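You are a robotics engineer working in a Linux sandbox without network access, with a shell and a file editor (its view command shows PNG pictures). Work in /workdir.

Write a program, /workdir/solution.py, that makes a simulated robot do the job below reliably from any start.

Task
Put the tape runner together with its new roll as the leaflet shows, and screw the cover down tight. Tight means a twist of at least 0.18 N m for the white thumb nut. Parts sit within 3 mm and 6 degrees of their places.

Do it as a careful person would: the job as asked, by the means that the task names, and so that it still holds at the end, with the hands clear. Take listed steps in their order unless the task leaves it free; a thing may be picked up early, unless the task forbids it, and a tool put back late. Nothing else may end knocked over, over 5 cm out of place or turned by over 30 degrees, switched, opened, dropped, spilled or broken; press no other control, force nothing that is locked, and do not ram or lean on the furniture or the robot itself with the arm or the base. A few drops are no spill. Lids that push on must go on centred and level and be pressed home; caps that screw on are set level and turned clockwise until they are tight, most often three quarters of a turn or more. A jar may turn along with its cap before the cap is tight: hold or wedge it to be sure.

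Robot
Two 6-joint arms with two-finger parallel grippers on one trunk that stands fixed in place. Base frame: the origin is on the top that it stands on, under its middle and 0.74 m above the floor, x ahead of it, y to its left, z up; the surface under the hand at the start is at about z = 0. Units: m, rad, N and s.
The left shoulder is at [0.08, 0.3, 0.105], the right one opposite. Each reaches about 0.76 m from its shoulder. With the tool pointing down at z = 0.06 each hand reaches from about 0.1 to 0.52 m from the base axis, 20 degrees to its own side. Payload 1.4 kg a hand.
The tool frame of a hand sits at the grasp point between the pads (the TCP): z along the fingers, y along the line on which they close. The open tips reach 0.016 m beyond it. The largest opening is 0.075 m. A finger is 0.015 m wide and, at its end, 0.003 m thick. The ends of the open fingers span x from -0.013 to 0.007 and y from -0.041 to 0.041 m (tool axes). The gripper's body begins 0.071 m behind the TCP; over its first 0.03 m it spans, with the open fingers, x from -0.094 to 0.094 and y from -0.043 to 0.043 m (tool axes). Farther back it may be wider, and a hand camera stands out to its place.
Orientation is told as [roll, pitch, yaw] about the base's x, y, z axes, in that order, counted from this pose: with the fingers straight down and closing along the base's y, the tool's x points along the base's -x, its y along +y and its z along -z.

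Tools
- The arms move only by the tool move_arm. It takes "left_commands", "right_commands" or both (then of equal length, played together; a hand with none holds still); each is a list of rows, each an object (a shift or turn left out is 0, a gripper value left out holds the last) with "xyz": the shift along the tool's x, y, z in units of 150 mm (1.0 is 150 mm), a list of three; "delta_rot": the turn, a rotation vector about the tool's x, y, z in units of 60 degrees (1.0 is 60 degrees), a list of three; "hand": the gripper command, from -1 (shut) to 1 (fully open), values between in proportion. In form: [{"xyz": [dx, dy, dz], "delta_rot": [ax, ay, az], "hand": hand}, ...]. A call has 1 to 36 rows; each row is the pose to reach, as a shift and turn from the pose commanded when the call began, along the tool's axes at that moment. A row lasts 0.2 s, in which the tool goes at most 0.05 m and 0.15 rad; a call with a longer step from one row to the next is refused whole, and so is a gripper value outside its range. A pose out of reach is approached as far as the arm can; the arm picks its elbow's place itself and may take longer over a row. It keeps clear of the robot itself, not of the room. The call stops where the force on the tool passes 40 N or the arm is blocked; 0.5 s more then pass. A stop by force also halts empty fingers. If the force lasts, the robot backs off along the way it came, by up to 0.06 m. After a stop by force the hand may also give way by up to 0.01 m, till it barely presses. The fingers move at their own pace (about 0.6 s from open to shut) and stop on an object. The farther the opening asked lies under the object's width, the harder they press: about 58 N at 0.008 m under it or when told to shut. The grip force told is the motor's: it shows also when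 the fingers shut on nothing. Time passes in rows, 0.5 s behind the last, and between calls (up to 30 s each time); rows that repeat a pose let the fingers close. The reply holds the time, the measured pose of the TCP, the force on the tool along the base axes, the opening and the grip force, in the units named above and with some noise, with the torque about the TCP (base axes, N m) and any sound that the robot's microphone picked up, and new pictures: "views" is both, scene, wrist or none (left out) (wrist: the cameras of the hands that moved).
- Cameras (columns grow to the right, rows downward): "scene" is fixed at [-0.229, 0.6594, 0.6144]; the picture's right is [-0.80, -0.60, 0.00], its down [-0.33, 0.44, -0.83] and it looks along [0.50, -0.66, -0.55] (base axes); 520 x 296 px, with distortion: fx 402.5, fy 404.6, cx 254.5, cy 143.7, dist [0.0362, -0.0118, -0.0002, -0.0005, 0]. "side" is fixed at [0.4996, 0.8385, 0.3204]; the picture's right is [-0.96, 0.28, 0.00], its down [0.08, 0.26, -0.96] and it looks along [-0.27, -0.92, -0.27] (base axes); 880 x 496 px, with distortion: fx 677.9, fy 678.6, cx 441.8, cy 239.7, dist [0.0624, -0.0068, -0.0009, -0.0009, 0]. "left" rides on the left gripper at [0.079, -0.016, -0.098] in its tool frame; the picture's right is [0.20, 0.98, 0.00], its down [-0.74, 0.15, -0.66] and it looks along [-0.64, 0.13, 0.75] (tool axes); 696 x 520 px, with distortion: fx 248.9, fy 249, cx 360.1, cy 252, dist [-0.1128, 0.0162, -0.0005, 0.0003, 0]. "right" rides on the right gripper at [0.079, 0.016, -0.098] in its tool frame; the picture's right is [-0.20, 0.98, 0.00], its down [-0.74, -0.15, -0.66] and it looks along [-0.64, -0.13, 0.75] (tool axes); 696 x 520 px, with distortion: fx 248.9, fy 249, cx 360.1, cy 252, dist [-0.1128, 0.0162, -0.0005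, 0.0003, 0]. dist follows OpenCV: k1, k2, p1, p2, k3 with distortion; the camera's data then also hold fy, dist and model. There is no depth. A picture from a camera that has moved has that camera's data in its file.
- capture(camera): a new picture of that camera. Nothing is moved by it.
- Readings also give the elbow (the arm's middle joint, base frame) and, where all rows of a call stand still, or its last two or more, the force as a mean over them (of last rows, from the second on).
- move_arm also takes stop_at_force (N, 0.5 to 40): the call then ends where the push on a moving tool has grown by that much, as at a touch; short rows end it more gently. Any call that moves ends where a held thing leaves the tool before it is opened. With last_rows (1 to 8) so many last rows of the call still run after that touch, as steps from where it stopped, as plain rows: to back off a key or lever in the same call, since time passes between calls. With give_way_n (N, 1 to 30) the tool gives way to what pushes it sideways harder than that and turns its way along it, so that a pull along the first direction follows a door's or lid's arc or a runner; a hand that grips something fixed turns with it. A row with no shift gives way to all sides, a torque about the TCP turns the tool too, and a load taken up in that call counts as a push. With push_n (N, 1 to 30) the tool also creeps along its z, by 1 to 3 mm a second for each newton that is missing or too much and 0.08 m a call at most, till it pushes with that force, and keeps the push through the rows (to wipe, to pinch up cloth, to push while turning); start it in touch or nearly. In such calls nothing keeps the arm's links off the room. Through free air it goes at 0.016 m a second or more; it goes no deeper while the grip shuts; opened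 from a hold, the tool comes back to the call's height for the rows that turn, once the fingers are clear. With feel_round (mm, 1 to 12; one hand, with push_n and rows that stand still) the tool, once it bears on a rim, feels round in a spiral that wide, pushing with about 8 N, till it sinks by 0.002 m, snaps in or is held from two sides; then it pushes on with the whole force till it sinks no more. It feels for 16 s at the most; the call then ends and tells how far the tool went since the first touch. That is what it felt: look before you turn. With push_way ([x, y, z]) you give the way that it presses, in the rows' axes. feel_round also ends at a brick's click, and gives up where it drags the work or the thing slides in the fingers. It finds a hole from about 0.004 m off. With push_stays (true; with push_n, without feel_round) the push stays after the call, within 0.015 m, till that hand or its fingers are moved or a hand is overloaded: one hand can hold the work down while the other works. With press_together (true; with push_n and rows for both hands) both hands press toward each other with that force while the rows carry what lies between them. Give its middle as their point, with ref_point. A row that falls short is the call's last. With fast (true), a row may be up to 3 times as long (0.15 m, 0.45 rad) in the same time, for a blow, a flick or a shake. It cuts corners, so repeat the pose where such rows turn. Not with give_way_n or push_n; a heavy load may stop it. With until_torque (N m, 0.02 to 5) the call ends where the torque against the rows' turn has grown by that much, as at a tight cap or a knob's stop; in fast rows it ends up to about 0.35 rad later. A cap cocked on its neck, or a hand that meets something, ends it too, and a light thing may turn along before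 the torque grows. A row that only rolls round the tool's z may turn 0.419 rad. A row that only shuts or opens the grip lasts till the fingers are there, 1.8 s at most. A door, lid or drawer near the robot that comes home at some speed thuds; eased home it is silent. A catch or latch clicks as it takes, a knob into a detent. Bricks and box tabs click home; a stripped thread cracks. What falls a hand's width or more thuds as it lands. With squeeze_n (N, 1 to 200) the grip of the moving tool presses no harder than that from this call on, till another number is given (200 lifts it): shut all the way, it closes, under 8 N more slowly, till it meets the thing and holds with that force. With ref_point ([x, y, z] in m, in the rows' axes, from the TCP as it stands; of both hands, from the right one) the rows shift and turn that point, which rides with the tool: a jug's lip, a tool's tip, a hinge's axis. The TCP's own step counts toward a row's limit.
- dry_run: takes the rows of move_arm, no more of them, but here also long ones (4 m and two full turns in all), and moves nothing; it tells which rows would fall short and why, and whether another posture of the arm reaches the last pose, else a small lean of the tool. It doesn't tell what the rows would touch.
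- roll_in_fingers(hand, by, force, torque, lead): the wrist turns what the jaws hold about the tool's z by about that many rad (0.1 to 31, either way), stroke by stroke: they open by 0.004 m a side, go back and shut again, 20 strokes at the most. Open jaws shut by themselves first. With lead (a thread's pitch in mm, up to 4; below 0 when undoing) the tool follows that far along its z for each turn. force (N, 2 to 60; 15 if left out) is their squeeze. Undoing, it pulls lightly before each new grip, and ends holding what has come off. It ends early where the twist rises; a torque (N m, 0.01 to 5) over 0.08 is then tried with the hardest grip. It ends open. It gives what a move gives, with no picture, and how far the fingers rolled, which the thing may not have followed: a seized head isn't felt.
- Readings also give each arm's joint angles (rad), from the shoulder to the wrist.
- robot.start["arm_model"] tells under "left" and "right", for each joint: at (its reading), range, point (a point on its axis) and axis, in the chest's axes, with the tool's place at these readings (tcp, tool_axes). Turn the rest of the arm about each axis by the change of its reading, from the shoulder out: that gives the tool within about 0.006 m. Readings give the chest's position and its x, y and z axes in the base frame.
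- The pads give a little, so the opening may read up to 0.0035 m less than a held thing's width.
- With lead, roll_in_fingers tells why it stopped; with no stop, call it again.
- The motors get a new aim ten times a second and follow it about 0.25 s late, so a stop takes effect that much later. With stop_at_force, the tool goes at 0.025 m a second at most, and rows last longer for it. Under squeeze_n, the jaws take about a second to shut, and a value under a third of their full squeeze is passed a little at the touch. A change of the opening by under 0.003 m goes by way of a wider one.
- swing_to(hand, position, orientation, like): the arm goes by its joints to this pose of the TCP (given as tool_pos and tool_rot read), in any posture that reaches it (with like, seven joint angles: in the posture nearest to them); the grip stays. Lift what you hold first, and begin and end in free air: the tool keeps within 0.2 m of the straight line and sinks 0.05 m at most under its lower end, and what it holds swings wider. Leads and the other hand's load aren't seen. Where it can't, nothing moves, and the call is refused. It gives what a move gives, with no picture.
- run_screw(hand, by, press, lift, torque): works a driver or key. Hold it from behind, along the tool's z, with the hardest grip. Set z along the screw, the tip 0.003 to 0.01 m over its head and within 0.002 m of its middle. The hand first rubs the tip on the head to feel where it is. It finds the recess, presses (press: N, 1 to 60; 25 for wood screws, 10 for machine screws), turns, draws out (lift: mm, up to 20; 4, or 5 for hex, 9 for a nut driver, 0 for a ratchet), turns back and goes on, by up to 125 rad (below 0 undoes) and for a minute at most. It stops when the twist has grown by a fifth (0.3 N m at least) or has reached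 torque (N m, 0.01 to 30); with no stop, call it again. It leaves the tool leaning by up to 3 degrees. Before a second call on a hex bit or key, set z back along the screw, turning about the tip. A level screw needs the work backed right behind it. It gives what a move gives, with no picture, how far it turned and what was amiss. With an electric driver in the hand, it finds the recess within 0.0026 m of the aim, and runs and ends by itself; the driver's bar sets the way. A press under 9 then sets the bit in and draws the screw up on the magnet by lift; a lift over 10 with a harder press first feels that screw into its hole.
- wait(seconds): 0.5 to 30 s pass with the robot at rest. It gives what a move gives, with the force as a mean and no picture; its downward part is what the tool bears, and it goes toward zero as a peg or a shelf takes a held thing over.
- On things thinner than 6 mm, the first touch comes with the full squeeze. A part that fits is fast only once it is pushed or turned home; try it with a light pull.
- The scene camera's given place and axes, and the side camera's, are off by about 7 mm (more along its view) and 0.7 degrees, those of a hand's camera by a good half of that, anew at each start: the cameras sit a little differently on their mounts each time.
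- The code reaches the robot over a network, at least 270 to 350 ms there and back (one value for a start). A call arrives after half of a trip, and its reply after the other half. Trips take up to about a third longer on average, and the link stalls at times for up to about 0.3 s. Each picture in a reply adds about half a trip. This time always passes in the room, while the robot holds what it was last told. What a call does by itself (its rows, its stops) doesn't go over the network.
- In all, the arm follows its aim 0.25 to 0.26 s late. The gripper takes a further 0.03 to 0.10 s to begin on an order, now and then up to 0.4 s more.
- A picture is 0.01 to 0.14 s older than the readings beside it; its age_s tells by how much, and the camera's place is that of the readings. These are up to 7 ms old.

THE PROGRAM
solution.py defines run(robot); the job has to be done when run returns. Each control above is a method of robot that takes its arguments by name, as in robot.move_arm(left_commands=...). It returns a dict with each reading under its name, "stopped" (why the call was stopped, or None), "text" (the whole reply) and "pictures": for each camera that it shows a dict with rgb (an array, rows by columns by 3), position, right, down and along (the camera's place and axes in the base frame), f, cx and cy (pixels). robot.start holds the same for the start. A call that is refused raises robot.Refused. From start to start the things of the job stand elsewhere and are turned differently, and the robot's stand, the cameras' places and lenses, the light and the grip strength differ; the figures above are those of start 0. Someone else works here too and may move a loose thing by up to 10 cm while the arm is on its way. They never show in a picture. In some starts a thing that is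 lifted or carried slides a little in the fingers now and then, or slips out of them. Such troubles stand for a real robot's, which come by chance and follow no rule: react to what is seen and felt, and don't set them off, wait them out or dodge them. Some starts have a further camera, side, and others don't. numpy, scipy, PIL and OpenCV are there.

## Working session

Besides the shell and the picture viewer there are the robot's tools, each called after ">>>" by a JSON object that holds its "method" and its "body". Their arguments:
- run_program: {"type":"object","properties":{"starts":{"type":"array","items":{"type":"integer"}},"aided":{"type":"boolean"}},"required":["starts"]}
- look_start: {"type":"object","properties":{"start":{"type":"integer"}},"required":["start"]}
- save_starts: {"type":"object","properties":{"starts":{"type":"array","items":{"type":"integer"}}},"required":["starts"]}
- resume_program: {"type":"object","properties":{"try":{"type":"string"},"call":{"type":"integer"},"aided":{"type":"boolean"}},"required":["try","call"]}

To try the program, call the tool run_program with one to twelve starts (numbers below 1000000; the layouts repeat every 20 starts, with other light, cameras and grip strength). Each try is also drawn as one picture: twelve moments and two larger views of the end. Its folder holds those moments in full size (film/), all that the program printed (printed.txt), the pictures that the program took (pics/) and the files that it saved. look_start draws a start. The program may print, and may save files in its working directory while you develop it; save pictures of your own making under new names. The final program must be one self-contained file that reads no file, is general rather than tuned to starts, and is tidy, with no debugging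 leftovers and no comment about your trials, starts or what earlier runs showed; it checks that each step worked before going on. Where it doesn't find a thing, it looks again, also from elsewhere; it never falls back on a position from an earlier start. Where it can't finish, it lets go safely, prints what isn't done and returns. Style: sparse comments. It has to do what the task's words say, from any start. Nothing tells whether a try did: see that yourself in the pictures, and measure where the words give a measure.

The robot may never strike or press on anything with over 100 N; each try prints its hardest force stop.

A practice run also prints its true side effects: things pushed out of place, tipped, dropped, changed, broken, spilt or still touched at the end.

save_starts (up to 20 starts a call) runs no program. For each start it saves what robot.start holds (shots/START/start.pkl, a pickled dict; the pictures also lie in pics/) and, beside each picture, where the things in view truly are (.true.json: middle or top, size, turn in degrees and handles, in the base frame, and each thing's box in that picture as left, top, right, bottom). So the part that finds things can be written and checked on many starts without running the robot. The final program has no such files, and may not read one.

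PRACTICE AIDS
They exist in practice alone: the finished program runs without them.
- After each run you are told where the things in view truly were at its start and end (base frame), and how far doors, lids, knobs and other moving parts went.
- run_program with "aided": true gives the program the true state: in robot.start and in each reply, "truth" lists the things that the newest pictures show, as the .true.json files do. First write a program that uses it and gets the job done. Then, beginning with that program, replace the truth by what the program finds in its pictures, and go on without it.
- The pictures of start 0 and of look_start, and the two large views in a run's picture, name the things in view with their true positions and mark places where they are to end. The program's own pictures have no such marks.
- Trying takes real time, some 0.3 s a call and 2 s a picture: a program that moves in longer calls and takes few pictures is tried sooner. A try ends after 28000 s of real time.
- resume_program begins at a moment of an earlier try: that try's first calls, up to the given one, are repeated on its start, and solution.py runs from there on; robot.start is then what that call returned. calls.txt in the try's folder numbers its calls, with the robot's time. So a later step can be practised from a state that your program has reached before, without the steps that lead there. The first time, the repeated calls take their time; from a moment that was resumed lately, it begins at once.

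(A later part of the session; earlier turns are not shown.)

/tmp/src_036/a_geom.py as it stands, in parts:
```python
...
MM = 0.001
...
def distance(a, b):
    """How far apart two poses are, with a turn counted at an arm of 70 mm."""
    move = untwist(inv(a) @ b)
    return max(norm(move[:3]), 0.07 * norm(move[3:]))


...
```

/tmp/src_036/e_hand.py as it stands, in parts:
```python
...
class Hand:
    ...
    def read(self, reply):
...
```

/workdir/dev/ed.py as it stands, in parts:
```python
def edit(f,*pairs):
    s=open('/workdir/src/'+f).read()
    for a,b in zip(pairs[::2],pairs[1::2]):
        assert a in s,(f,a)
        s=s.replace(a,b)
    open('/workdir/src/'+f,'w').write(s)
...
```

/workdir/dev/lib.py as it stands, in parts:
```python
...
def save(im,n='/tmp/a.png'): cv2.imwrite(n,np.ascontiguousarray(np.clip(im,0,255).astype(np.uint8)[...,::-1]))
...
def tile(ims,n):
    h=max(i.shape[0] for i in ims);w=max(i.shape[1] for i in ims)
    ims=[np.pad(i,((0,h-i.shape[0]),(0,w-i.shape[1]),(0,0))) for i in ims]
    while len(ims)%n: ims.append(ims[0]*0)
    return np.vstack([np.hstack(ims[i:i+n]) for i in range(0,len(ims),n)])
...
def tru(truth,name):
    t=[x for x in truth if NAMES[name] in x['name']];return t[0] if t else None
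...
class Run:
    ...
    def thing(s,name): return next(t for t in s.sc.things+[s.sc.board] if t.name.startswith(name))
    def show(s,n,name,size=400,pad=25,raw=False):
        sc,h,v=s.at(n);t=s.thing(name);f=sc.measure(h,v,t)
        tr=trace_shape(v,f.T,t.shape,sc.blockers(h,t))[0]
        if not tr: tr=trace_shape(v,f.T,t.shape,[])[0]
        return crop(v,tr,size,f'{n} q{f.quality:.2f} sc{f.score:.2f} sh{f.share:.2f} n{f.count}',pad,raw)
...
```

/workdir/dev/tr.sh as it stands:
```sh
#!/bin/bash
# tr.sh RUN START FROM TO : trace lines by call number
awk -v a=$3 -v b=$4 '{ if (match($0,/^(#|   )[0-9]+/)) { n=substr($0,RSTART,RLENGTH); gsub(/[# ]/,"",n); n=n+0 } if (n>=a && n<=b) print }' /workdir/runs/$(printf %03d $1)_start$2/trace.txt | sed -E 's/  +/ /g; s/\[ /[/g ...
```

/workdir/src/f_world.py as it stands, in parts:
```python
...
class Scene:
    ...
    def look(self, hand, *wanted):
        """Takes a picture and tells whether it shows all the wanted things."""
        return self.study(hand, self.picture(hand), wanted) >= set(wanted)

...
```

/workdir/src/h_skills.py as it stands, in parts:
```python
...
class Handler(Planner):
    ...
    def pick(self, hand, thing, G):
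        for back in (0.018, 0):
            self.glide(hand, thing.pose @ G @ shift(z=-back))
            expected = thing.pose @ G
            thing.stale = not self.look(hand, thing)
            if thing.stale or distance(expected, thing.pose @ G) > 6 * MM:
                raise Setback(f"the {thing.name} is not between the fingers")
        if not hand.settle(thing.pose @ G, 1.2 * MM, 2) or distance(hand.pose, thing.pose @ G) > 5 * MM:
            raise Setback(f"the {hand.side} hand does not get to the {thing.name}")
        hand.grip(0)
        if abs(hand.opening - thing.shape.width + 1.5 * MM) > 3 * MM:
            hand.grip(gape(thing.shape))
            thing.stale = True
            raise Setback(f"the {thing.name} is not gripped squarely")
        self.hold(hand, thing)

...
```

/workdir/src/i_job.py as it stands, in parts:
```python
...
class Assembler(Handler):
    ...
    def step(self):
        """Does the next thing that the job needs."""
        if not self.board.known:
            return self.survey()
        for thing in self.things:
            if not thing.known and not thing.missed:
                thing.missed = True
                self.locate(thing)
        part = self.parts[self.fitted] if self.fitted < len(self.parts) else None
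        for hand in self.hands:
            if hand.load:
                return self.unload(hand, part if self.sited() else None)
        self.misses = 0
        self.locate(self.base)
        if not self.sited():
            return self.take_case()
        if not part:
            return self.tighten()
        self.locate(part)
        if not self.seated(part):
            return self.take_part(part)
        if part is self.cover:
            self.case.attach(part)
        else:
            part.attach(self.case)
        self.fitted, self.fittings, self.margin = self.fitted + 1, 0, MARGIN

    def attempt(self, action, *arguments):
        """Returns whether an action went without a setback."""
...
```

```bash
cd /workdir; for s in 305 309 307; do echo == $s; grep -n -B14 -A3 "^Setback" runs/043_start$s/trace.txt | sed -E 's/  +/ /g; s/\[ /[/g' | cut -c1-150 | head -75; done
```

```text
== 305
233-#128 step
234-#128 take_part nose roller
235-#128 take nose roller . 0.0298
236- plan nose roller cost1.9 right pitch -0->-0 yaw -1->-36 to [222. 122. 13.] 1.4s
237- 129 mv r n17 at [173. -211. 66.] short [1.3 -2.7 -0.7] [0. -0.6 -0. ] F[0.7 1.3 -0.2] T-0.03 w34.2 
238- 130 see nose roller True q0.99 sc0.68 sh0.96 su10 d[-3.6 11.7 -0.3] [0. 0. 0.] tilt0.1r 
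239- plan nose roller cost1.6 right pitch 8->8 yaw -4->-39 to [223. 122. 13.] 1.5s
240- 131 mv r n2 at [188. -203. 65.] short [-2.2 0.6 0.2] [0.5 0.3 0.2] F[-1.6 -1.1 -0.4] T0.01 w34.2 
241- 132 see nose roller True q0.98 sc0.62 sh1.00 su1 d[2. -1.1 -0. ] [0. 0.1 0. ] tilt0.1r 
242-#132 pick right nose roller [-1. 0. 25.]
243- 133 mv r n2 at [181. -205. 44.] short [0.1 1.2 -0.3] [0.2 0.2 -0.2] F[0.2 -1. 0.5] T0.00 w34.2 
244- 134 see nose roller True q0.74 sc0.48 sh1.00 su5 d[-0.5 0.4 -0.1] [0. -0. 0.] tilt0.1r 
245- 135 mv r n2 at [177. -205. 26.] short [1.2 1.8 0.1] [0.2 0.2 -0.2] F[-0.2 -0.6 1. ] T0.01 w34.2 
246- 136 see nose roller False q0.33 sc0.27 sh1.00 su1 d[0. 0. 0.] [0. 0. 0.] tilt0.1r 
247:Setback: the nose roller is not between the fingers.
248-#136 recover left
249- 137 mv l n1 at [221. 340. 135.] short [1.3 0.8 1.5] [-0. -0.1 0.2] F[-0.2 0.9 1.3] T-0.02 w63.9 
250-#137 recover right
251- 138 mv r n10 at [179. -205. 98.] short [-0.9 -0.1 2.1] [0. -0. 0.] F[0.3 -0.3 -1.6] T0.00 w34.2 
252-#138 step
253- 139 mv r n3 at [222. -217. 44.] short [2. -1. -0.4] [-0.3 -0.3 0.1] F[0.3 0.4 -0.3] T0.00 w34.2 
254- 140 see nose roller True q0.85 sc0.53 sh1.00 su3 d[0.4 1.8 -0.5] [0. 0.1 0. ] tilt0.1r 
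255-#140 take_part nose roller
256-#140 take nose roller . 0.0298
257- plan nose roller cost1.6 right pitch 8->8 yaw 6->-179 to [222. 122. 13.] 1.6s
258- 141 mv r n2 at [184. -204. 64.] short [-0.7 3.4 1.8] [0.5 0.4 -0.4] F[-0.1 0.2 -1.3] T0.03 w34.2 
259- 142 see nose roller True q0.96 sc0.63 sh1.00 su5 d[-0.1 -0.7 -0.4] [0.1 0. -0.1] tilt0.1r 
260-#142 pick right nose roller [-1. -0. 25.]
261- 143 mv r n2 at [180. -203. 44.] short [0.1 2.4 -0.2] [0.3 -0.2 -0.1] F[0.2 0.3 0.6] T0.00 w34.2 
262- 144 see nose roller True q0.82 sc0.51 sh1.00 su3 d[-0.1 -0.4 -0.3] [0.1 0. -0. ] tilt0.1r 
263- 145 mv r n2 at [179. -203. 28.] short [-0.7 1.4 -1.7] [0.2 -0.1 -0.3] F[-0.4 -0.3 1.8] T0.03 w34.2 
264- 146 see nose roller False q0.37 sc0.29 sh1.00 su0 d[0. 0. 0.] [0. 0. 0.] tilt0.1r 
265:Setback: the nose roller is not between the fingers.
266-#146 recover left
267- 147 mv l n1 at [221. 340. 134.] short [0. 0.1 1.2] [0. -0.1 0.1] F[0.8 0.7 0.7] T0.04 w63.9 
268-#147 recover right
269- 148 mv r n9 at [179. -202. 97.] short [-0. -1.1 2.8] [-0.1 0.1 0.2] F[-0.1 -0.2 -1.7] T-0.01 w34.2 
270-#148 step
271- 149 mv r n3 at [221. -215. 45.] short [2. -1.6 -1.5] [-0.4 -0.3 -0. ] F[1.2 1.4 -0.1] T-0.04 w34.2 
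272- 150 see nose roller True q0.96 sc0.59 sh1.00 su3 d[0.5 0.1 -0.5] [0. 0.1 0.2] tilt0.1r 
273-#150 take_part nose roller
274-#150 take nose roller . 0.0298
275- plan nose roller cost1.6 right pitch 8->8 yaw 5->180 to [222. 122. 13.] 1.5s
276- 151 mv r n2 at [181. -201. 68.] short [2.6 0.7 -2.1] [0.2 0.3 0. ] F[0.2 -0.4 -1. ] T0.05 w34.2 
277- 152 see nose roller True q0.98 sc0.68 sh1.00 su2 d[-0. -0.3 -0.3] [0. 0. 0.] tilt0.1r 
278-#152 pick right nose roller [-1. -0. 25.]
279- 153 mv r n2 at [179. -201. 44.] short [0.8 0.4 -0.1] [0.3 -0.1 0.2] F[0.2 -0.6 0.7] T-0.02 w34.2 
280- 154 see nose roller True q0.77 sc0.49 sh1.00 su1 d[-0. -0.1 -0.2] [0. 0. 0.] tilt0.1r 
281- 155 mv r n2 at [178. -202. 26.] short [-0.8 0.7 0.5] [0.2 -0. 0.1] F[-1. -0.5 0.6] T-0.02 w34.2 
282- 156 see nose roller False q0.36 sc0.30 sh1.00 su1 d[0. 0. 0.] [0. 0. 0.] tilt0.1r 
283:Setback: the nose roller is not between the fingers.
284-#156 recover left
285- 157 mv l n1 at [220. 340. 133.] short [0.5 0.8 0.8] [0. -0.1 0.1] F[1.4 0.5 1. ] T-0.02 w63.9 
286-#157 recover right
== 309
317- 177 mv r n6 at [216. -226. 61.] short [-2.1 0.3 2.1] [-0.1 0.5 -0.6] F[0.8 1.2 0.9] T0.01 w44.2 
318- 178 see thumb nut True q0.97 sc0.70 sh1.00 su2 d[-0.5 -0.2 -0.6] [0. -0.2 -0.1] tilt37.6 
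319- 178 detect thumb nut [222. -223. 11.] tilt30.1
320- plan thumb nut cost2.2 right pitch 2->24 yaw 24->-82 to [335. -276. 1.] 1.5s
321- 179 mv r n2 at [221. -225. 63.] short [-1.3 0.9 1.3] [-0. 0.1 -0.1] F[-0.9 0.3 -0.6] T0.04 w44.2 
322- 180 see thumb nut True q0.71 sc0.61 sh1.00 su2 d[-0.5 0.2 -0.1] [0.1 -0.9 0. ] tilt31.0 
323- 180 detect thumb nut [223. -222. 11.] tilt40.6
324- plan thumb nut cost2.5 right pitch 3->24 yaw 27->-79 to [335. -277. 3.] 0.9s
325- 181 mv r n1 at [222. -224. 63.] short [-0.5 1. 0.9] [0. -0.1 0.4] F[-2. -1.7 -0.9] T0.01 w44.2 
326- 182 see thumb nut True q0.96 sc0.64 sh1.00 su1 d[-0. -0.4 0.1] [0.6 0.1 0.6] tilt40.5 
327- 182 detect thumb nut [224. -222. 11.] tilt40.6
328-#182 pick right thumb nut [5. 2. 19.]
329- 183 mv r n2 at [220. -224. 43.] short [0.5 0.5 -0.5] [0. -0.3 0. ] F[-0.3 -0.9 0.4] T-0.01 w44.2 
330- 184 see thumb nut True q0.86 sc0.52 sh1.00 su1 d[0.7 0.5 1.1] [-1. 6.8 -0.9] tilt33.8 
331:Setback: the thumb nut is not between the fingers.
332-#184 recover left
333- 185 mv l n1 at [220. 339. 140.] short [0.5 -0.3 0.2] [0. -0.1 -0.2] F[-0.9 -0.8 0.1] T0.01 w27.5 
334-#185 recover right
--
338-#186 take thumb nut . 0.0151
339- plan thumb nut none
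340-#186 take thumb nut .
341- plan thumb nut cost2.5 right pitch -2->24 yaw 29->-77 to [335. -251. 1.] 1.3s
342- 187 mv r n2 at [218. -226. 64.] short [-0.5 0.8 -0.2] [0. 0. 0.3] F[1.1 2. 0.1] T0.00 w44.2 
343- 188 see thumb nut True q0.98 sc0.70 sh1.00 su0 d[0.1 -0.3 -0.3] [1.3 -0.9 0.9] tilt34.8 
344- 188 detect thumb nut [223. -223. 12.] tilt36.9
345- plan thumb nut cost2.2 right pitch -5->24 yaw 17->-73 to [335. -251. 1.] 1.2s
346- 189 mv r n2 at [215. -225. 64.] short [-0.7 -0.9 0.2] [0. -0.1 -0.3] F[0. -0.3 0.2] T0.02 w44.2 
347- 190 see thumb nut True q0.96 sc0.63 sh1.00 su3 d[-0.7 0.6 0. ] [-1.4 -0.2 -1. ] tilt37.1 
348- 190 detect thumb nut [223. -223. 12.] tilt37.7
349-#190 pick right thumb nut [3. 1. 20.]
350- 191 mv r n2 at [216. -223. 42.] short [-0.6 0.3 -0.3] [0. 0.3 -0.1] F[1.5 0.4 0.1] T0.01 w44.2 
351- 192 see thumb nut True q0.87 sc0.54 sh1.00 su4 d[-0.5 2.1 -0.2] [-8.7 -2.2 -5.4] tilt39.7 
352:Setback: the thumb nut is not between the fingers.
353-#192 recover left
354- 193 mv l n1 at [221. 339. 140.] short [-0.1 -0.1 -0. ] [0. -0. 0.] F[0.2 0. 0.1] T-0.03 w27.5 
355-#193 recover right
== 307
72- 40 mv l n8 at [277. 14. 40.] short [-0.2 -0.6 -0.1] [-0.2 -0.2 -0.1] F[-0.7 1.7 -0.5] T0.01 w14.7 misfit [-0.7 -0. -0.4] [-0.2 0.2 0. ]
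73-#40 release left .
74- 41 grip (0.026000000000000002,) -> 26.6 F[0.1 0.5 0.1] 
75- 42 mv l n4 at [278. 13. 77.] short [-0.6 0.6 2.4] [0.1 0.1 0. ] F[-0.2 0.7 -0.6] T0.00 w26.6 
76- 43 see case True q0.99 sc0.72 sh0.88 su1 d[0.1 0.2 -0.2] [-0. -0. 0.] tilt0.1r 
77- 43 see small wheel True q0.98 sc0.64 sh1.00 su1 d[-0.1 -0.5 -0.6] [-0.1 -1.1 0. ] tilt0.9 misfit [-0.2 -0.3 0.2] [0.6 -0.5 0. ]
78-#43 step
79-#43 step
80- 44 mv l n13 at [419. 310. 68.] short [0.7 0.8 0.3] [-0. -0.4 -0.3] F[3.3 -0.4 0.5] T0.00 w26.6 
81- 45 see large wheel True q0.98 sc0.69 sh1.00 su5 d[0.6 0.8 -0.8] [-0.1 -0.1 0. ] tilt8.0 
82- 45 detect large wheel [391. 344. 17.] tilt8.4
83-#45 take_part large wheel
84-#45 take large wheel . 0.0513
85- plan large wheel cost1.1 left pitch 8->-0 yaw 93->-52 to [287. 62. 13.] 1.1s
86:Setback: the tape roll is no longer where it was.
87-#45 recover left
88- 46 mv l n5 at [420. 309. 97.] short [-0.2 -0.2 3.1] [-0.1 -0.1 0. ] F[0.1 -0.2 -0.9] T0.02 w26.6 
89-#46 recover right
```

```bash
cd /workdir; export OMP_NUM_THREADS=1; dev/tr.sh 43 305 157 172 130; dev/tr.sh 43 307 45 52 130; cat > /tmp/v1.py <<'E'
import sys; sys.path.insert(0,'/workdir/dev')
exec(open('/workdir/dev/lib.py').read())
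r=Run(43,305)
ims=[]
for n in (134,136,146,156):
    ims+= [r.show(n,'nose',300,25,True),r.show(n,'nose',300,25)]
r=Run(43,309)
for n in (184,192):
    ims+= [r.show(n,'thumb',300,25,True),r.show(n,'thumb',300,25)]
save(tile(ims,4))
r=Run(43,307)
for n in (8,43,45,46,47,48,49,50):
    print(n,tru(r.log[n][2].get('truth') or [],'tape roll'))
E
python /tmp/v1.py | cut -c1-160
```

```text
 157 mv l n1 at [220. 340. 133.] short [0.5 0.8 0.8] [0. -0.1 0.1] F[1.4 0.5 1.] T-0.02 w63.9 
#157 recover right
 158 mv r n10 at [181. -201. 98.] short [-3. -0.6 2.4] [0. -0.1 -0.] F[-0.4 -0.3 -2.1] T0.02 w34.2 
#158 step
 159 mv r n3 at [222. -212. 44.] short [0.7 -3.3 0.] [-0.4 -0.3 0.] F[-0.8 0.4 0.5] T0.00 w34.2 
 160 see nose roller True q0.96 sc0.60 sh1.00 su4 d[0.5 0.2 -0.4] [0. 0.1 0.1] tilt0.1r 
#160 take_part nose roller
#160 take nose roller . 0.0298
 plan nose roller cost1.6 right pitch 8->8 yaw 9->-41 to [222. 122. 13.] 1.5s
 161 mv r n2 at [183. -200. 66.] short [-0. 0.5 0.7] [0.2 0.3 -0.1] F[-0.3 0.1 -1.1] T-0.01 w34.2 
 162 see nose roller True q0.94 sc0.67 sh1.00 su1 d[0. -0.2 -0.2] [0. 0. -0.] tilt0.1r 
#162 pick right nose roller [-1. -0. 25.]
 163 mv r n2 at [179. -201. 45.] short [0.1 0.7 -0.5] [0.1 0.2 -0.2] F[-0.2 -0.4 1.3] T0.02 w34.2 
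 164 see nose roller True q0.92 sc0.55 sh1.00 su2 d[-0.1 -0.1 -0.2] [0.1 -0. -0.1] tilt0.1r 
 165 mv r n2 at [177. -202. 28.] short [0.3 0.9 -0.8] [0.1 0.2 -0.2] F[-0.3 0.1 0.1] T0.01 w34.2 
 166 see nose roller True q0.45 sc0.34 sh1.00 su2 d[-0.2 0.1 -0.1] [0. -0. -0.] tilt0.1r 
 167 mv r n1 at [176. -201. 27.] short [0.3 -0. -0.1] [0.1 0.1 -0.1] F[-0.1 -0.2 1.1] T0.00 w34.2 
 168 grip (0,) -> 16.9 F[-1.2 -1.6 0.] 
#168 hold right nose roller
#168 step
#168 fit_part right
#168 present right [221. 123. 13.]
 169 mv r n21 at [222. 123. 68.] short [-1.2 0.6 -0.5] [-0. 0.3 -0.3] F[-0.3 0.4 1.2] T0.03 w16.9 misfit [-0.8 -1.2 30.3] [-0.5 -0
 170 see case True q0.98 sc0.75 sh0.59 su0 d[-0. 0. 0.3] [-0. 0. 0.] tilt0.1r 
 170 see nose roller True q1.00 sc0.58 sh0.43 su2 d[2.5 -0.1 -4.7] [0.1 0.1 -0.] tilt0.3 misfit [0.4 0.2 35.4] [-0.4 -0. 0.]
#170 line_up right 0.0248
 171 mv r n3 at [223. 122. 57.] short [-0.9 0.1 0.3] [-0. 0. 0.2] F[-0.5 -0.3 0.1] T-0.01 w16.9 misfit [-0.2 -0.9 24.5] [-0. -0. 0
 172 see case True q0.99 sc0.74 sh0.57 su1 d[-0.2 -0.2 0.2] [0. -0. 0.] tilt0.1r 
 172 see nose roller True q1.00 sc0.58 sh0.43 su0 d[0.1 -0. -0.2] [-0. -0.2 0.] tilt0.2 misfit [-0.3 -0.7 24.6] [-0.2 0.2 0.]
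 45 see large wheel True q0.98 sc0.69 sh1.00 su5 d[0.6 0.8 -0.8] [-0.1 -0.1 0.] tilt8.0 
 45 detect large wheel [391. 344. 17.] tilt8.4
#45 take_part large wheel
#45 take large wheel . 0.0513
 plan large wheel cost1.1 left pitch 8->-0 yaw 93->-52 to [287. 62. 13.] 1.1s
Setback: the tape roll is no longer where it was.
#45 recover left
 46 mv l n5 at [420. 309. 97.] short [-0.2 -0.2 3.1] [-0.1 -0.1 0.] F[0.1 -0.2 -0.9] T0.02 w26.6 
#46 recover right
 47 mv r n1 at [227. -337. 140.] short [-0.3 -0.7 1.] [-0.1 -0.1 -0.1] F[-1.2 -0.2 -0.2] T0.01 w75.1 
#47 step
 48 mv l n7 at [370. 235. 61.] short [1.4 0.3 0.4] [0.2 -0.5 0.4] F[-0.6 -0.4 0.] T-0.03 w26.6 
 50 mv l n15 at [322. 205. 70.] short [-0.3 -1.9 1.3] [-0.4 0.3 -0.2] F[1.9 -0.1 0.1] T0.00 w26.6 
 51 detect tape roll [414. 189. 16.] tilt0.0r
#51 take_part large wheel
#51 take large wheel . 0.0513
 plan large wheel cost1.3 left pitch 8->-0 yaw 92->-53 to [288. 62. 13.] 1.2s
 52 mv l n30 at [390. 347. 72.] short [1.1 1.8 -0.5] [0.2 0.2 0.5] F[-2.6 -1.4 -0.4] T-0.01 w39.7 
8 {'name': 'new tape roll', 'centre': [0.336, 0.232, 0.016], 'size': [0.054, 0.054, 0.015], 'yaw': 131.0, 'tilt': 0, 'foot_top_z': [0.008, 0.023]}
43 {'name': 'new tape roll', 'centre': [0.336, 0.232, 0.016], 'size': [0.054, 0.054, 0.015], 'yaw': 131.0, 'tilt': 0, 'foot_top_z': [0.008, 0.023]}
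45 {'name': 'new tape roll', 'centre': [0.422, 0.185, 0.016], 'size': [0.054, 0.054, 0.015], 'yaw': 135.0, 'tilt': 0, 'foot_top_z': [0.008, 0.023]}
46 {'name': 'new tape roll', 'centre': [0.422, 0.185, 0.016], 'size': [0.054, 0.054, 0.015], 'yaw': 135.0, 'tilt': 0, 'foot_top_z': [0.008, 0.023]}
47 {'name': 'new tape roll', 'centre': [0.422, 0.185, 0.016], 'size': [0.054, 0.054, 0.015], 'yaw': 135.0, 'tilt': 0, 'foot_top_z': [0.008, 0.023]}
48 {'name': 'new tape roll', 'centre': [0.422, 0.185, 0.016], 'size': [0.054, 0.054, 0.015], 'yaw': 135.0, 'tilt': 0, 'foot_top_z': [0.008, 0.023]}
49 {'name': 'new tape roll', 'centre': [0.422, 0.185, 0.016], 'size': [0.054, 0.054, 0.015], 'yaw': 135.0, 'tilt': 0, 'foot_top_z': [0.008, 0.023]}
50 {'name': 'new tape roll', 'centre': [0.422, 0.185, 0.016], 'size': [0.054, 0.054, 0.015], 'yaw': 135.0, 'tilt': 0, 'foot_top_z': [0.008, 0.023]}
```

View /tmp/a.png

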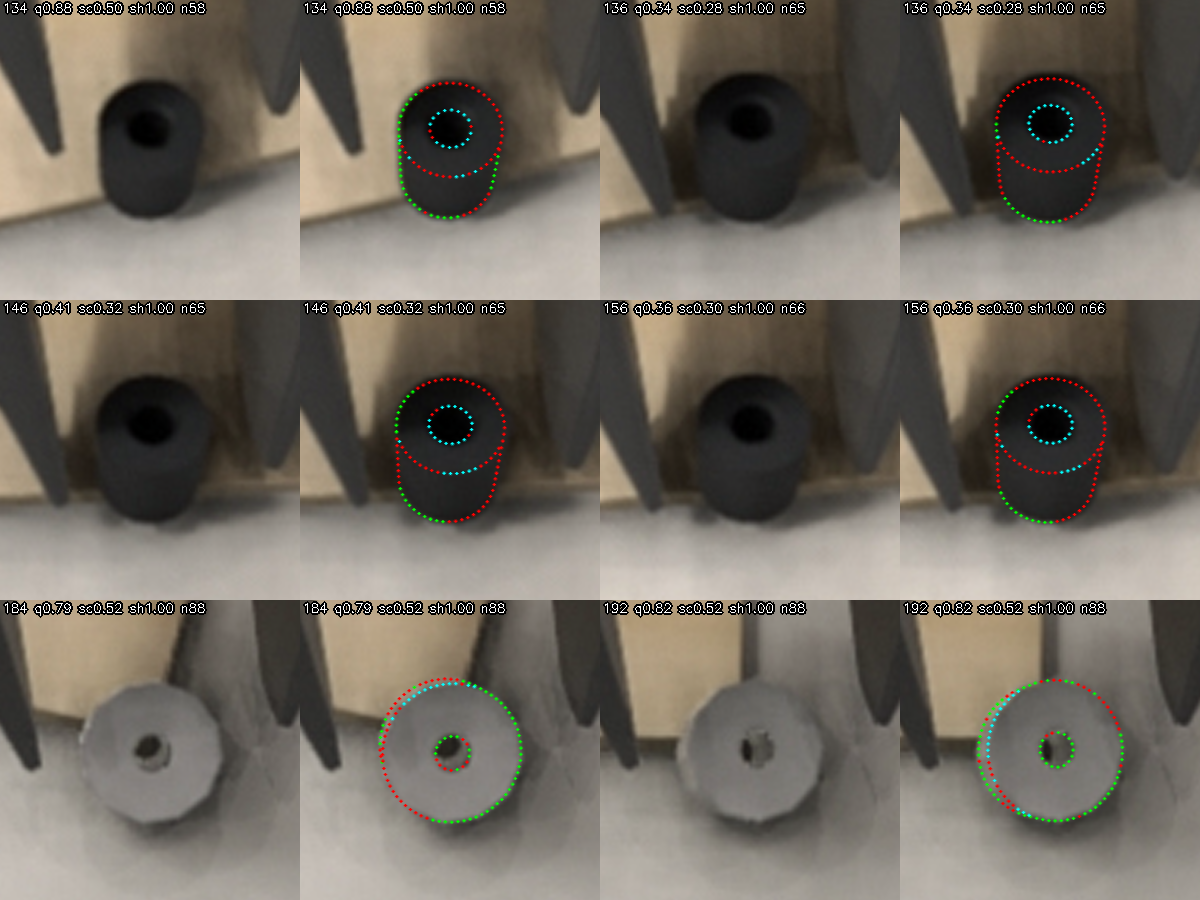

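```bash
cd /workdir; export OMP_NUM_THREADS=1; python - <<'E'
import sys; sys.path.insert(0,'/workdir/dev')
from ed import edit,between
edit('h_skills.py','''            thing.stale = not self.look(hand, thing)
            if thing.stale or distance(expected, thing.pose @ G) > 6 * MM:
''','''            # In the hand's shadow a thing may show badly; then the grip will tell.
            thing.stale = not self.look(hand, thing)
            if not thing.known or distance(expected, thing.pose @ G) > 6 * MM:
''')
edit('i_job.py','''                for hand in self.hands:
                    self.attempt(self.recover, hand)
''','''                for hand in self.hands:
                    if setbacks > 1:
                        hand.balked.append(hand.pose)
                    self.attempt(self.recover, hand)
''')
E
dev/build.sh dev
```

```text
2317 solution.py
```

>>> {"method": "run_program", "body": {"starts": [310,312,313,314,315,316,317,318,319,334,335,305], "aided": true}}

```text
start 310: the program ran to its end; ended at 743 s after 376 calls; force stops 0; side effects: none; picture: runs/044_start310/film.png
truly, at the start (base frame, m): tape runner case middle [0.236, 0.106, 0.033], turned -110.0 degrees; large drive wheel middle [0.36, 0.194, 0.021], turned -94.0 degrees; small drive wheel middle [0.247, 0.305, 0.021], turned 7.0 degrees; new tape roll middle [0.421, 0.317, 0.016], turned 166.0 degrees; red winding spool middle [0.462, 0.19, 0.016], turned -79.0 degrees; black nose roller middle [0.3, -0.208, 0.018], turned -72.0 degrees; green guide roller middle [0.474, -0.256, 0.01], turned 103.0 degrees; tape runner cover middle [0.419, -0.082, 0.031], turned 171.0 degrees; white thumb nut middle [0.269, -0.067, 0.015], turned -105.0 degrees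; runner project board middle [0.37, 0.09, 0.004], turned -90.0 degrees; leaflet middle [0.641, 0.048, 0.133], turned -89.0 degrees
truly, at the end (base frame, m): tape runner case middle [0.304, 0.06, 0.033], turned 129.0 degrees; large drive wheel middle [0.277, 0.093, 0.026], turned -131.0 degrees; small drive wheel middle [0.308, 0.054, 0.026], turned -75.0 degrees; new tape roll middle [0.277, 0.094, 0.026], turned 128.0 degrees; red winding spool middle [0.308, 0.054, 0.026], turned -161.0 degrees; black nose roller middle [0.355, -0.004, 0.023], turned -51.0 degrees; green guide roller middle [0.329, 0.02, 0.023], turned -69.0 degrees; tape runner cover middle [0.304, 0.059, 0.035], turned 129.0 degrees; white thumb nut middle [0.277, 0.094, 0.051], turned -130.0 degrees; runner project board middle [0.37, 0.09, 0.004], turned -90.0 degrees
The thumb nut takes 0.38 N m more than in running down.
The tape runner is put together and its cover is screwed down tight.
calls 376 pics 112 cpu 62

start 312: the program ran to its end; ended at 758 s after 368 calls; force stops 0; side effects: none; picture: runs/044_start312/film.png
truly, at the start (base frame, m): tape runner case middle [0.23, -0.002, 0.033], turned -61.0 degrees; large drive wheel middle [0.435, 0.04, 0.021], turned -123.0 degrees; small drive wheel middle [0.339, 0.347, 0.013], turned -35.0 degrees; new tape roll middle [0.379, -0.072, 0.016], turned 98.0 degrees; red winding spool middle [0.342, 0.13, 0.016], turned 110.0 degrees; black nose roller middle [0.265, -0.359, 0.01], turned -47.0 degrees; green guide roller middle [0.231, -0.302, 0.018], turned 134.0 degrees; tape runner cover middle [0.434, -0.267, 0.031], turned 66.0 degrees; white thumb nut middle [0.479, -0.124, 0.015], turned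 -52.0 degrees; runner project board middle [0.37, -0.01, 0.004], turned -90.0 degrees; leaflet middle [0.628, -0.007, 0.133], turned -90.0 degrees
truly, at the end (base frame, m): tape runner case middle [0.263, 0.009, 0.033], turned 69.0 degrees; large drive wheel middle [0.279, 0.049, 0.026], turned -114.0 degrees; small drive wheel middle [0.26, 0.002, 0.026], turned -131.0 degrees; new tape roll middle [0.279, 0.049, 0.026], turned 167.0 degrees; red winding spool middle [0.26, 0.002, 0.026], turned 59.0 degrees; black nose roller middle [0.233, -0.067, 0.023], turned 33.0 degrees; green guide roller middle [0.241, -0.033, 0.023], turned -133.0 degrees; tape runner cover middle [0.262, 0.008, 0.035], turned 69.0 degrees; white thumb nut middle [0.278, 0.049, 0.051], turned -67.0 degrees; runner project board middle [0.37, -0.01, 0.004], turned -90.0 degrees
The thumb nut takes 0.34 N m more than in running down.
The tape runner is put together and its cover is screwed down tight.
calls 368 pics 107 cpu 71

start 313: the program ran to its end; ended at 681 s after 345 calls; force stops 0; side effects: none; picture: runs/044_start313/film.png
truly, at the start (base frame, m): tape runner case middle [0.188, -0.047, 0.033], turned 159.0 degrees; large drive wheel middle [0.309, 0.181, 0.021], turned -99.0 degrees; small drive wheel middle [0.214, 0.194, 0.021], turned 92.0 degrees; new tape roll middle [0.163, 0.102, 0.013], turned -149.0 degrees; red winding spool middle [0.459, 0.201, 0.016], turned -157.0 degrees; black nose roller middle [0.32, -0.15, 0.018], turned 100.0 degrees; green guide roller middle [0.162, -0.143, 0.01], turned -142.0 degrees; tape runner cover middle [0.367, -0.277, 0.031], turned 106.0 degrees; white thumb nut middle [0.27, -0.156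, 0.015], turned -115.0 degrees; runner project board middle [0.32, -0.06, 0.004], turned -90.0 degrees; leaflet middle [0.587, -0.068, 0.133], turned -88.0 degrees
truly, at the end (base frame, m): tape runner case middle [0.263, 0.03, 0.033], turned 38.0 degrees; large drive wheel middle [0.298, 0.056, 0.026], turned -151.0 degrees; new tape roll middle [0.298, 0.056, 0.026], turned 129.0 degrees; red winding spool middle [0.258, 0.025, 0.026], turned 153.0 degrees; black nose roller middle [0.199, -0.02, 0.023], turned 108.0 degrees; green guide roller middle [0.223, 0.005, 0.023], turned -118.0 degrees; tape runner cover middle [0.264, 0.029, 0.035], turned 38.0 degrees; white thumb nut middle [0.298, 0.056, 0.051], turned -144.0 degrees; runner project board middle [0.32, -0.06, 0.004], turned -90.0 degrees; yellow gift box middle [0.32, 0.718, 0.035], turned -81.0 degrees
The thumb nut takes 0.36 N m more than in running down.
The tape runner is put together and its cover is screwed down tight.
calls 345 pics 95 cpu 66

start 314: the program ran to its end; ended at 775 s after 401 calls; force stops 0; side effects: none; picture: runs/044_start314/film.png
truly, at the start (base frame, m): tape runner case middle [0.238, -0.012, 0.033], turned 63.0 degrees; large drive wheel middle [0.438, 0.15, 0.021], turned -84.0 degrees; small drive wheel middle [0.289, 0.231, 0.021], turned -174.0 degrees; new tape roll middle [0.537, 0.332, 0.008], turned 28.0 degrees; red winding spool middle [0.494, 0.218, 0.016], turned -115.0 degrees; black nose roller middle [0.425, 0.065, 0.018], turned -70.0 degrees; green guide roller middle [0.531, -0.124, 0.007], turned -82.0 degrees; tape runner cover middle [0.445, -0.121, 0.031], turned -90.0 degrees; white thumb nut middle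 [0.262, -0.205, 0.015], turned -16.0 degrees; runner project board middle [0.37, -0.01, 0.004], turned -90.0 degrees; leaflet middle [0.643, 0.001, 0.133], turned -90.0 degrees
truly, at the end (base frame, m): tape runner case middle [0.291, 0.005, 0.033], turned -63.0 degrees; large drive wheel middle [0.31, -0.035, 0.026], turned -120.0 degrees; small drive wheel middle [0.287, 0.011, 0.026], turned 139.0 degrees; new tape roll middle [0.31, -0.035, 0.026], turned -6.0 degrees; red winding spool middle [0.288, 0.011, 0.026], turned -103.0 degrees; black nose roller middle [0.254, 0.077, 0.023], turned -89.0 degrees; green guide roller middle [0.274, 0.048, 0.023], turned -179.0 degrees; tape runner cover middle [0.291, 0.004, 0.035], turned -63.0 degrees; white thumb nut middle [0.31, -0.034, 0.051], turned -6.0 degrees; runner project board middle [0.37, -0.01, 0.004], turned -90.0 degrees
Setback: the cover is no longer where it was.
Setback: the right hand was stopped: stopped in row 9 (right hand): the held thing left the tool; the commanded pose is now the measured one.
The cover has slipped out.
The thumb nut takes 0.34 N m more than in running down.
The tape runner is put together and its cover is screwed down tight.
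calls 401 pics 117 cpu 67

start 315: the program ran to its end; ended at 730 s after 361 calls; force stops 0; side effects: none; picture: runs/044_start315/film.png
truly, at the start (base frame, m): tape runner case middle [0.161, -0.012, 0.031], turned -93.0 degrees; large drive wheel middle [0.486, 0.354, 0.013], turned -49.0 degrees; small drive wheel middle [0.421, 0.117, 0.021], turned -165.0 degrees; new tape roll middle [0.345, 0.055, 0.016], turned -79.0 degrees; red winding spool middle [0.291, 0.155, 0.016], turned 86.0 degrees; black nose roller middle [0.164, -0.138, 0.009], turned -94.0 degrees; tape runner cover middle [0.28, -0.241, 0.031], turned 80.0 degrees; white thumb nut middle [0.174, -0.249, 0.012], turned -125.0 degrees; runner project board middle [0.322, 0.024, 0.004], turned -89.0 degrees; leaflet middle [0.59, 0.039, 0.133], turned -89.0 degrees
truly, at the end (base frame, m): tape runner case middle [0.292, -0.083, 0.033], turned 14.0 degrees; large drive wheel middle [0.334, -0.072, 0.026], turned -125.0 degrees; small drive wheel middle [0.286, -0.084, 0.026], turned 163.0 degrees; new tape roll middle [0.335, -0.072, 0.026], turned -94.0 degrees; red winding spool middle [0.286, -0.084, 0.026], turned 42.0 degrees; black nose roller middle [0.214, -0.102, 0.023], turned -118.0 degrees; green guide roller middle [0.246, -0.089, 0.023], turned -140.0 degrees; tape runner cover middle [0.294, -0.082, 0.035], turned 14.0 degrees; white thumb nut middle [0.335, -0.072, 0.051], turned -111.0 degrees; runner project board middle [0.321, 0.024, 0.004], turned -89.0 degrees
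The thumb nut takes 0.40 N m more than in running down.
The tape runner is put together and its cover is screwed down tight.
calls 361 pics 102 cpu 76

start 316: the program ran to its end; ended at 710 s after 359 calls; force stops 0; side effects: none; picture: runs/044_start316/film.png
truly, at the start (base frame, m): tape runner case middle [0.197, -0.037, 0.031], turned -12.0 degrees; large drive wheel middle [0.214, 0.279, 0.019], turned -28.0 degrees; small drive wheel middle [0.444, 0.103, 0.021], turned 36.0 degrees; new tape roll middle [0.355, 0.186, 0.016], turned 84.0 degrees; red winding spool middle [0.231, 0.089, 0.016], turned -168.0 degrees; black nose roller middle [0.241, -0.315, 0.01], turned 21.0 degrees; green guide roller middle [0.27, -0.144, 0.018], turned -91.0 degrees; tape runner cover middle [0.445, -0.071, 0.031], turned -90.0 degrees; white thumb nut middle [0.342, -0.147, 0.015], turned -118.0 degrees; runner project board middle [0.37, 0.04, 0.004], turned -90.0 degrees; leaflet middle [0.634, 0.102, 0.133], turned -91.0 degrees
truly, at the end (base frame, m): tape runner case middle [0.288, -0.033, 0.033], turned -91.0 degrees; large drive wheel middle [0.288, -0.077, 0.026], turned 122.0 degrees; small drive wheel middle [0.289, -0.026, 0.026], turned 5.0 degrees; new tape roll middle [0.289, -0.076, 0.026], turned 25.0 degrees; red winding spool middle [0.29, -0.026, 0.026], turned 178.0 degrees; black nose roller middle [0.289, 0.048, 0.023], turned 153.0 degrees; green guide roller middle [0.294, 0.014, 0.023], turned -73.0 degrees; tape runner cover middle [0.289, -0.033, 0.035], turned -90.0 degrees; white thumb nut middle [0.288, -0.077, 0.051], turned -142.0 degrees; runner project board middle [0.37, 0.04, 0.004], turned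 -90.0 degrees
Setback: the right hand was stopped: stopped in row 13 (right hand): the held thing left the tool; the commanded pose is now the measured one.
The nose roller has slipped out.
The thumb nut takes 0.35 N m more than in running down.
The tape runner is put together and its cover is screwed down tight.
calls 359 pics 105 cpu 75

start 317: the program ran to its end; ended at 724 s after 364 calls; force stops 0; side effects: none; picture: runs/044_start317/film.png
truly, at the start (base frame, m): tape runner case middle [0.214, -0.02, 0.033], turned -37.0 degrees; large drive wheel middle [0.168, 0.149, 0.02], turned -157.0 degrees; small drive wheel middle [0.364, 0.192, 0.021], turned 79.0 degrees; new tape roll middle [0.319, 0.309, 0.008], turned -133.0 degrees; red winding spool middle [0.332, 0.128, 0.016], turned -157.0 degrees; black nose roller middle [0.234, -0.267, 0.018], turned 51.0 degrees; green guide roller middle [0.24, -0.153, 0.018], turned 61.0 degrees; tape runner cover middle [0.387, -0.197, 0.031], turned 103.0 degrees; white thumb nut middle [0.235, -0.211, 0.015], turned 11.0 degrees; leaflet middle [0.582, -0.079, 0.133], turned -89.0 degrees; runner project board middle [0.312, -0.042, 0.004], turned -91.0 degrees
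truly, at the end (base frame, m): tape runner case middle [0.219, 0.009, 0.033], turned 70.0 degrees; large drive wheel middle [0.233, 0.05, 0.026], turned 139.0 degrees; small drive wheel middle [0.216, 0.002, 0.026], turned 30.0 degrees; new tape roll middle [0.233, 0.05, 0.026], turned -136.0 degrees; red winding spool middle [0.216, 0.002, 0.026], turned 139.0 degrees; black nose roller middle [0.191, -0.068, 0.023], turned 138.0 degrees; green guide roller middle [0.199, -0.033, 0.023], turned 88.0 degrees; tape runner cover middle [0.218, 0.008, 0.035], turned 70.0 degrees; white thumb nut middle [0.233, 0.05, 0.051], turned 39.0 degrees; runner project board middle [0.312, -0.042, 0.004], turned -91.0 degrees; yellow gift box middle [0.32, 0.718, 0.035], turned -81.0 degrees; leaflet middle [0.582, -0.079, 0.133], turned -89.0 degrees
Setback: the right hand was stopped: stopped in row 17 (right hand): the held thing left the tool; the commanded pose is now the measured one.
The thumb nut has slipped out.
The thumb nut takes 0.35 N m more than in running down.
The tape runner is put together and its cover is screwed down tight.
calls 364 pics 107 cpu 82

start 318: the program ran to its end; ended at 685 s after 348 calls; force stops 0; side effects: none; picture: runs/044_start318/film.png
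truly, at the start (base frame, m): tape runner case middle [0.33, -0.002, 0.033], turned -90.0 degrees; large drive wheel middle [0.347, 0.329, 0.013], turned -63.0 degrees; small drive wheel middle [0.248, -0.106, 0.021], turned 167.0 degrees; new tape roll middle [0.47, 0.228, 0.016], turned 159.0 degrees; red winding spool middle [0.461, 0.144, 0.016], turned -10.0 degrees; black nose roller middle [0.202, 0.028, 0.01], turned 124.0 degrees; green guide roller middle [0.226, -0.052, 0.018], turned -8.0 degrees; tape runner cover middle [0.445, -0.121, 0.031], turned -90.0 degrees; white thumb nut middle [0.426, -0.255, 0.015], turned -138.0 degrees; runner project board middle [0.37, -0.01, 0.004], turned -90.0 degrees; leaflet middle [0.635, -0.01, 0.133], turned -90.0 degrees
truly, at the end (base frame, m): tape runner case middle [0.33, -0.008, 0.033], turned -95.0 degrees; large drive wheel middle [0.326, -0.051, 0.026], turned -127.0 degrees; small drive wheel middle [0.33, -0.001, 0.026], turned -171.0 degrees; new tape roll middle [0.327, -0.051, 0.026], turned 122.0 degrees; red winding spool middle [0.331, -0.001, 0.026], turned -31.0 degrees; black nose roller middle [0.337, 0.073, 0.023], turned 74.0 degrees; green guide roller middle [0.339, 0.038, 0.023], turned 17.0 degrees; tape runner cover middle [0.33, -0.008, 0.035], turned -95.0 degrees; white thumb nut middle [0.326, -0.052, 0.051], turned -150.0 degrees; runner project board middle [0.37, -0.01, 0.004], turned -90.0 degrees
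The thumb nut takes 0.39 N m more than in running down.
The tape runner is put together and its cover is screwed down tight.
calls 348 pics 99 cpu 58

start 319: the program ran to its end; ended at 707 s after 360 calls; force stops 0; side effects: none; picture: runs/044_start319/film.png
truly, at the start (base frame, m): tape runner case middle [0.417, 0.193, 0.033], turned 97.0 degrees; large drive wheel middle [0.458, 0.424, 0.021], turned -86.0 degrees; small drive wheel middle [0.441, 0.344, 0.021], turned -98.0 degrees; new tape roll middle [0.342, 0.521, 0.008], turned -108.0 degrees; red winding spool middle [0.352, 0.061, 0.016], turned -102.0 degrees; black nose roller middle [0.274, 0.26, 0.018], turned -9.0 degrees; green guide roller middle [0.142, 0.174, 0.01], turned -12.0 degrees; tape runner cover middle [0.401, -0.099, 0.031], turned -72.0 degrees; white thumb nut middle [0.485, 0.045, 0.015], turned -85.0 degrees; runner project board middle [0.37, 0.14, 0.004], turned -90.0 degrees; leaflet middle [0.633, 0.223, 0.133], turned -90.0 degrees
truly, at the end (base frame, m): tape runner case middle [0.281, -0.021, 0.033], turned -84.0 degrees; large drive wheel middle [0.285, -0.064, 0.026], turned -170.0 degrees; small drive wheel middle [0.28, -0.014, 0.026], turned -153.0 degrees; new tape roll middle [0.286, -0.064, 0.026], turned 152.0 degrees; red winding spool middle [0.279, -0.014, 0.026], turned -127.0 degrees; black nose roller middle [0.273, 0.06, 0.023], turned -79.0 degrees; tape runner cover middle [0.281, -0.021, 0.035], turned -84.0 degrees; white thumb nut middle [0.285, -0.064, 0.051], turned -148.0 degrees; runner project board middle [0.37, 0.14, 0.004], turned -90.0 degrees; leaflet middle [0.633, 0.223, 0.133], turned -90.0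 degrees
The thumb nut takes 0.41 N m more than in running down.
The tape runner is put together and its cover is screwed down tight.
calls 360 pics 107 cpu 52

start 334: the program ran to its end; ended at 761 s after 404 calls; force stops 0; side effects: none; picture: runs/044_start334/film.png
truly, at the start (base frame, m): tape runner case middle [0.238, -0.012, 0.033], turned 63.0 degrees; large drive wheel middle [0.438, 0.15, 0.021], turned -84.0 degrees; small drive wheel middle [0.289, 0.231, 0.021], turned -174.0 degrees; new tape roll middle [0.537, 0.332, 0.008], turned 28.0 degrees; red winding spool middle [0.494, 0.218, 0.016], turned -115.0 degrees; black nose roller middle [0.425, 0.065, 0.018], turned -70.0 degrees; green guide roller middle [0.531, -0.124, 0.007], turned -82.0 degrees; tape runner cover middle [0.445, -0.121, 0.031], turned -90.0 degrees; white thumb nut middle [0.262, -0.205, 0.015], turned -16.0 degrees; runner project board middle [0.37, -0.01, 0.004], turned -90.0 degrees; leaflet middle [0.643, 0.001, 0.133], turned -90.0 degrees
truly, at the end (base frame, m): tape runner case middle [0.289, 0.005, 0.033], turned -63.0 degrees; large drive wheel middle [0.309, -0.034, 0.026], turned -117.0 degrees; small drive wheel middle [0.285, 0.011, 0.026], turned 152.0 degrees; new tape roll middle [0.309, -0.035, 0.026], turned -20.0 degrees; red winding spool middle [0.285, 0.011, 0.026], turned -88.0 degrees; black nose roller middle [0.252, 0.077, 0.023], turned -89.0 degrees; green guide roller middle [0.272, 0.048, 0.023], turned -101.0 degrees; tape runner cover middle [0.289, 0.004, 0.035], turned -63.0 degrees; white thumb nut middle [0.309, -0.034, 0.051], turned -9.0 degrees; runner project board middle [0.37, -0.01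, 0.004], turned -90.0 degrees
The thumb nut takes 0.41 N m more than in running down.
The tape runner is put together and its cover is screwed down tight.
calls 404 pics 117 cpu 66

start 335: the program ran to its end; ended at 773 s after 381 calls; force stops 0; side effects: none; picture: runs/044_start335/film.png
truly, at the start (base frame, m): tape runner case middle [0.161, -0.012, 0.031], turned -93.0 degrees; large drive wheel middle [0.486, 0.354, 0.013], turned -49.0 degrees; small drive wheel middle [0.421, 0.117, 0.021], turned -165.0 degrees; new tape roll middle [0.345, 0.055, 0.016], turned -79.0 degrees; red winding spool middle [0.291, 0.155, 0.016], turned 86.0 degrees; black nose roller middle [0.164, -0.138, 0.009], turned -94.0 degrees; green guide roller middle [0.257, -0.003, 0.018], turned -110.0 degrees; tape runner cover middle [0.28, -0.241, 0.031], turned 80.0 degrees; white thumb nut middle [0.174, -0.249, 0.012], turned -125.0 degrees; runner project board middle [0.322, 0.024, 0.004], turned -89.0 degrees; leaflet middle [0.59, 0.039, 0.133], turned -89.0 degrees
truly, at the end (base frame, m): tape runner case middle [0.294, -0.081, 0.033], turned 17.0 degrees; large drive wheel middle [0.336, -0.069, 0.026], turned -122.0 degrees; small drive wheel middle [0.287, -0.084, 0.026], turned 166.0 degrees; new tape roll middle [0.336, -0.069, 0.026], turned -105.0 degrees; red winding spool middle [0.287, -0.084, 0.026], turned 76.0 degrees; black nose roller middle [0.216, -0.105, 0.023], turned -169.0 degrees; green guide roller middle [0.248, -0.09, 0.023], turned -136.0 degrees; tape runner cover middle [0.294, -0.081, 0.035], turned 17.0 degrees; white thumb nut middle [0.335, -0.069, 0.051], turned -123.0 degrees; runner project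 board middle [0.322, 0.024, 0.004], turned -89.0 degrees
The thumb nut takes 0.39 N m more than in running down.
The tape runner is put together and its cover is screwed down tight.
calls 381 pics 110 cpu 75

start 305: the program ran to its end; ended at 720 s after 366 calls; force stops 0; side effects: none; picture: runs/044_start305/film.png
truly, at the start (base frame, m): tape runner case middle [0.207, 0.072, 0.033], turned -6.0 degrees; large drive wheel middle [0.209, 0.26, 0.021], turned 115.0 degrees; small drive wheel middle [0.423, 0.232, 0.021], turned -145.0 degrees; new tape roll middle [0.281, 0.41, 0.008], turned -27.0 degrees; red winding spool middle [0.395, 0.112, 0.016], turned -145.0 degrees; black nose roller middle [0.174, -0.205, 0.018], turned -169.0 degrees; green guide roller middle [0.362, -0.236, 0.018], turned 76.0 degrees; tape runner cover middle [0.378, -0.075, 0.031], turned -74.0 degrees; white thumb nut middle [0.252, -0.097, 0.015], turned 80.0 degrees; runner project board middle [0.321, 0.019, 0.004], turned -91.0 degrees; leaflet middle [0.585, 0.04, 0.133], turned -90.0 degrees
truly, at the end (base frame, m): tape runner case middle [0.235, 0.009, 0.033], turned -88.0 degrees; large drive wheel middle [0.237, -0.035, 0.026], turned 58.0 degrees; small drive wheel middle [0.235, 0.016, 0.026], turned 157.0 degrees; new tape roll middle [0.237, -0.034, 0.026], turned -100.0 degrees; red winding spool middle [0.235, 0.016, 0.026], turned -173.0 degrees; black nose roller middle [0.232, 0.09, 0.023], turned -107.0 degrees; green guide roller middle [0.238, 0.055, 0.023], turned 122.0 degrees; tape runner cover middle [0.235, 0.008, 0.035], turned -87.0 degrees; white thumb nut middle [0.237, -0.034, 0.051], turned -15.0 degrees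; runner project board middle [0.321, 0.019, 0.004], turned -91.0 degrees
Setback: the case is not in sight.
Setback: the case is not in sight.
Setback: the nose roller is not between the fingers.
The thumb nut takes 0.37 N m more than in running down.
The tape runner is put together and its cover is screwed down tight.
calls 366 pics 106 cpu 65
```

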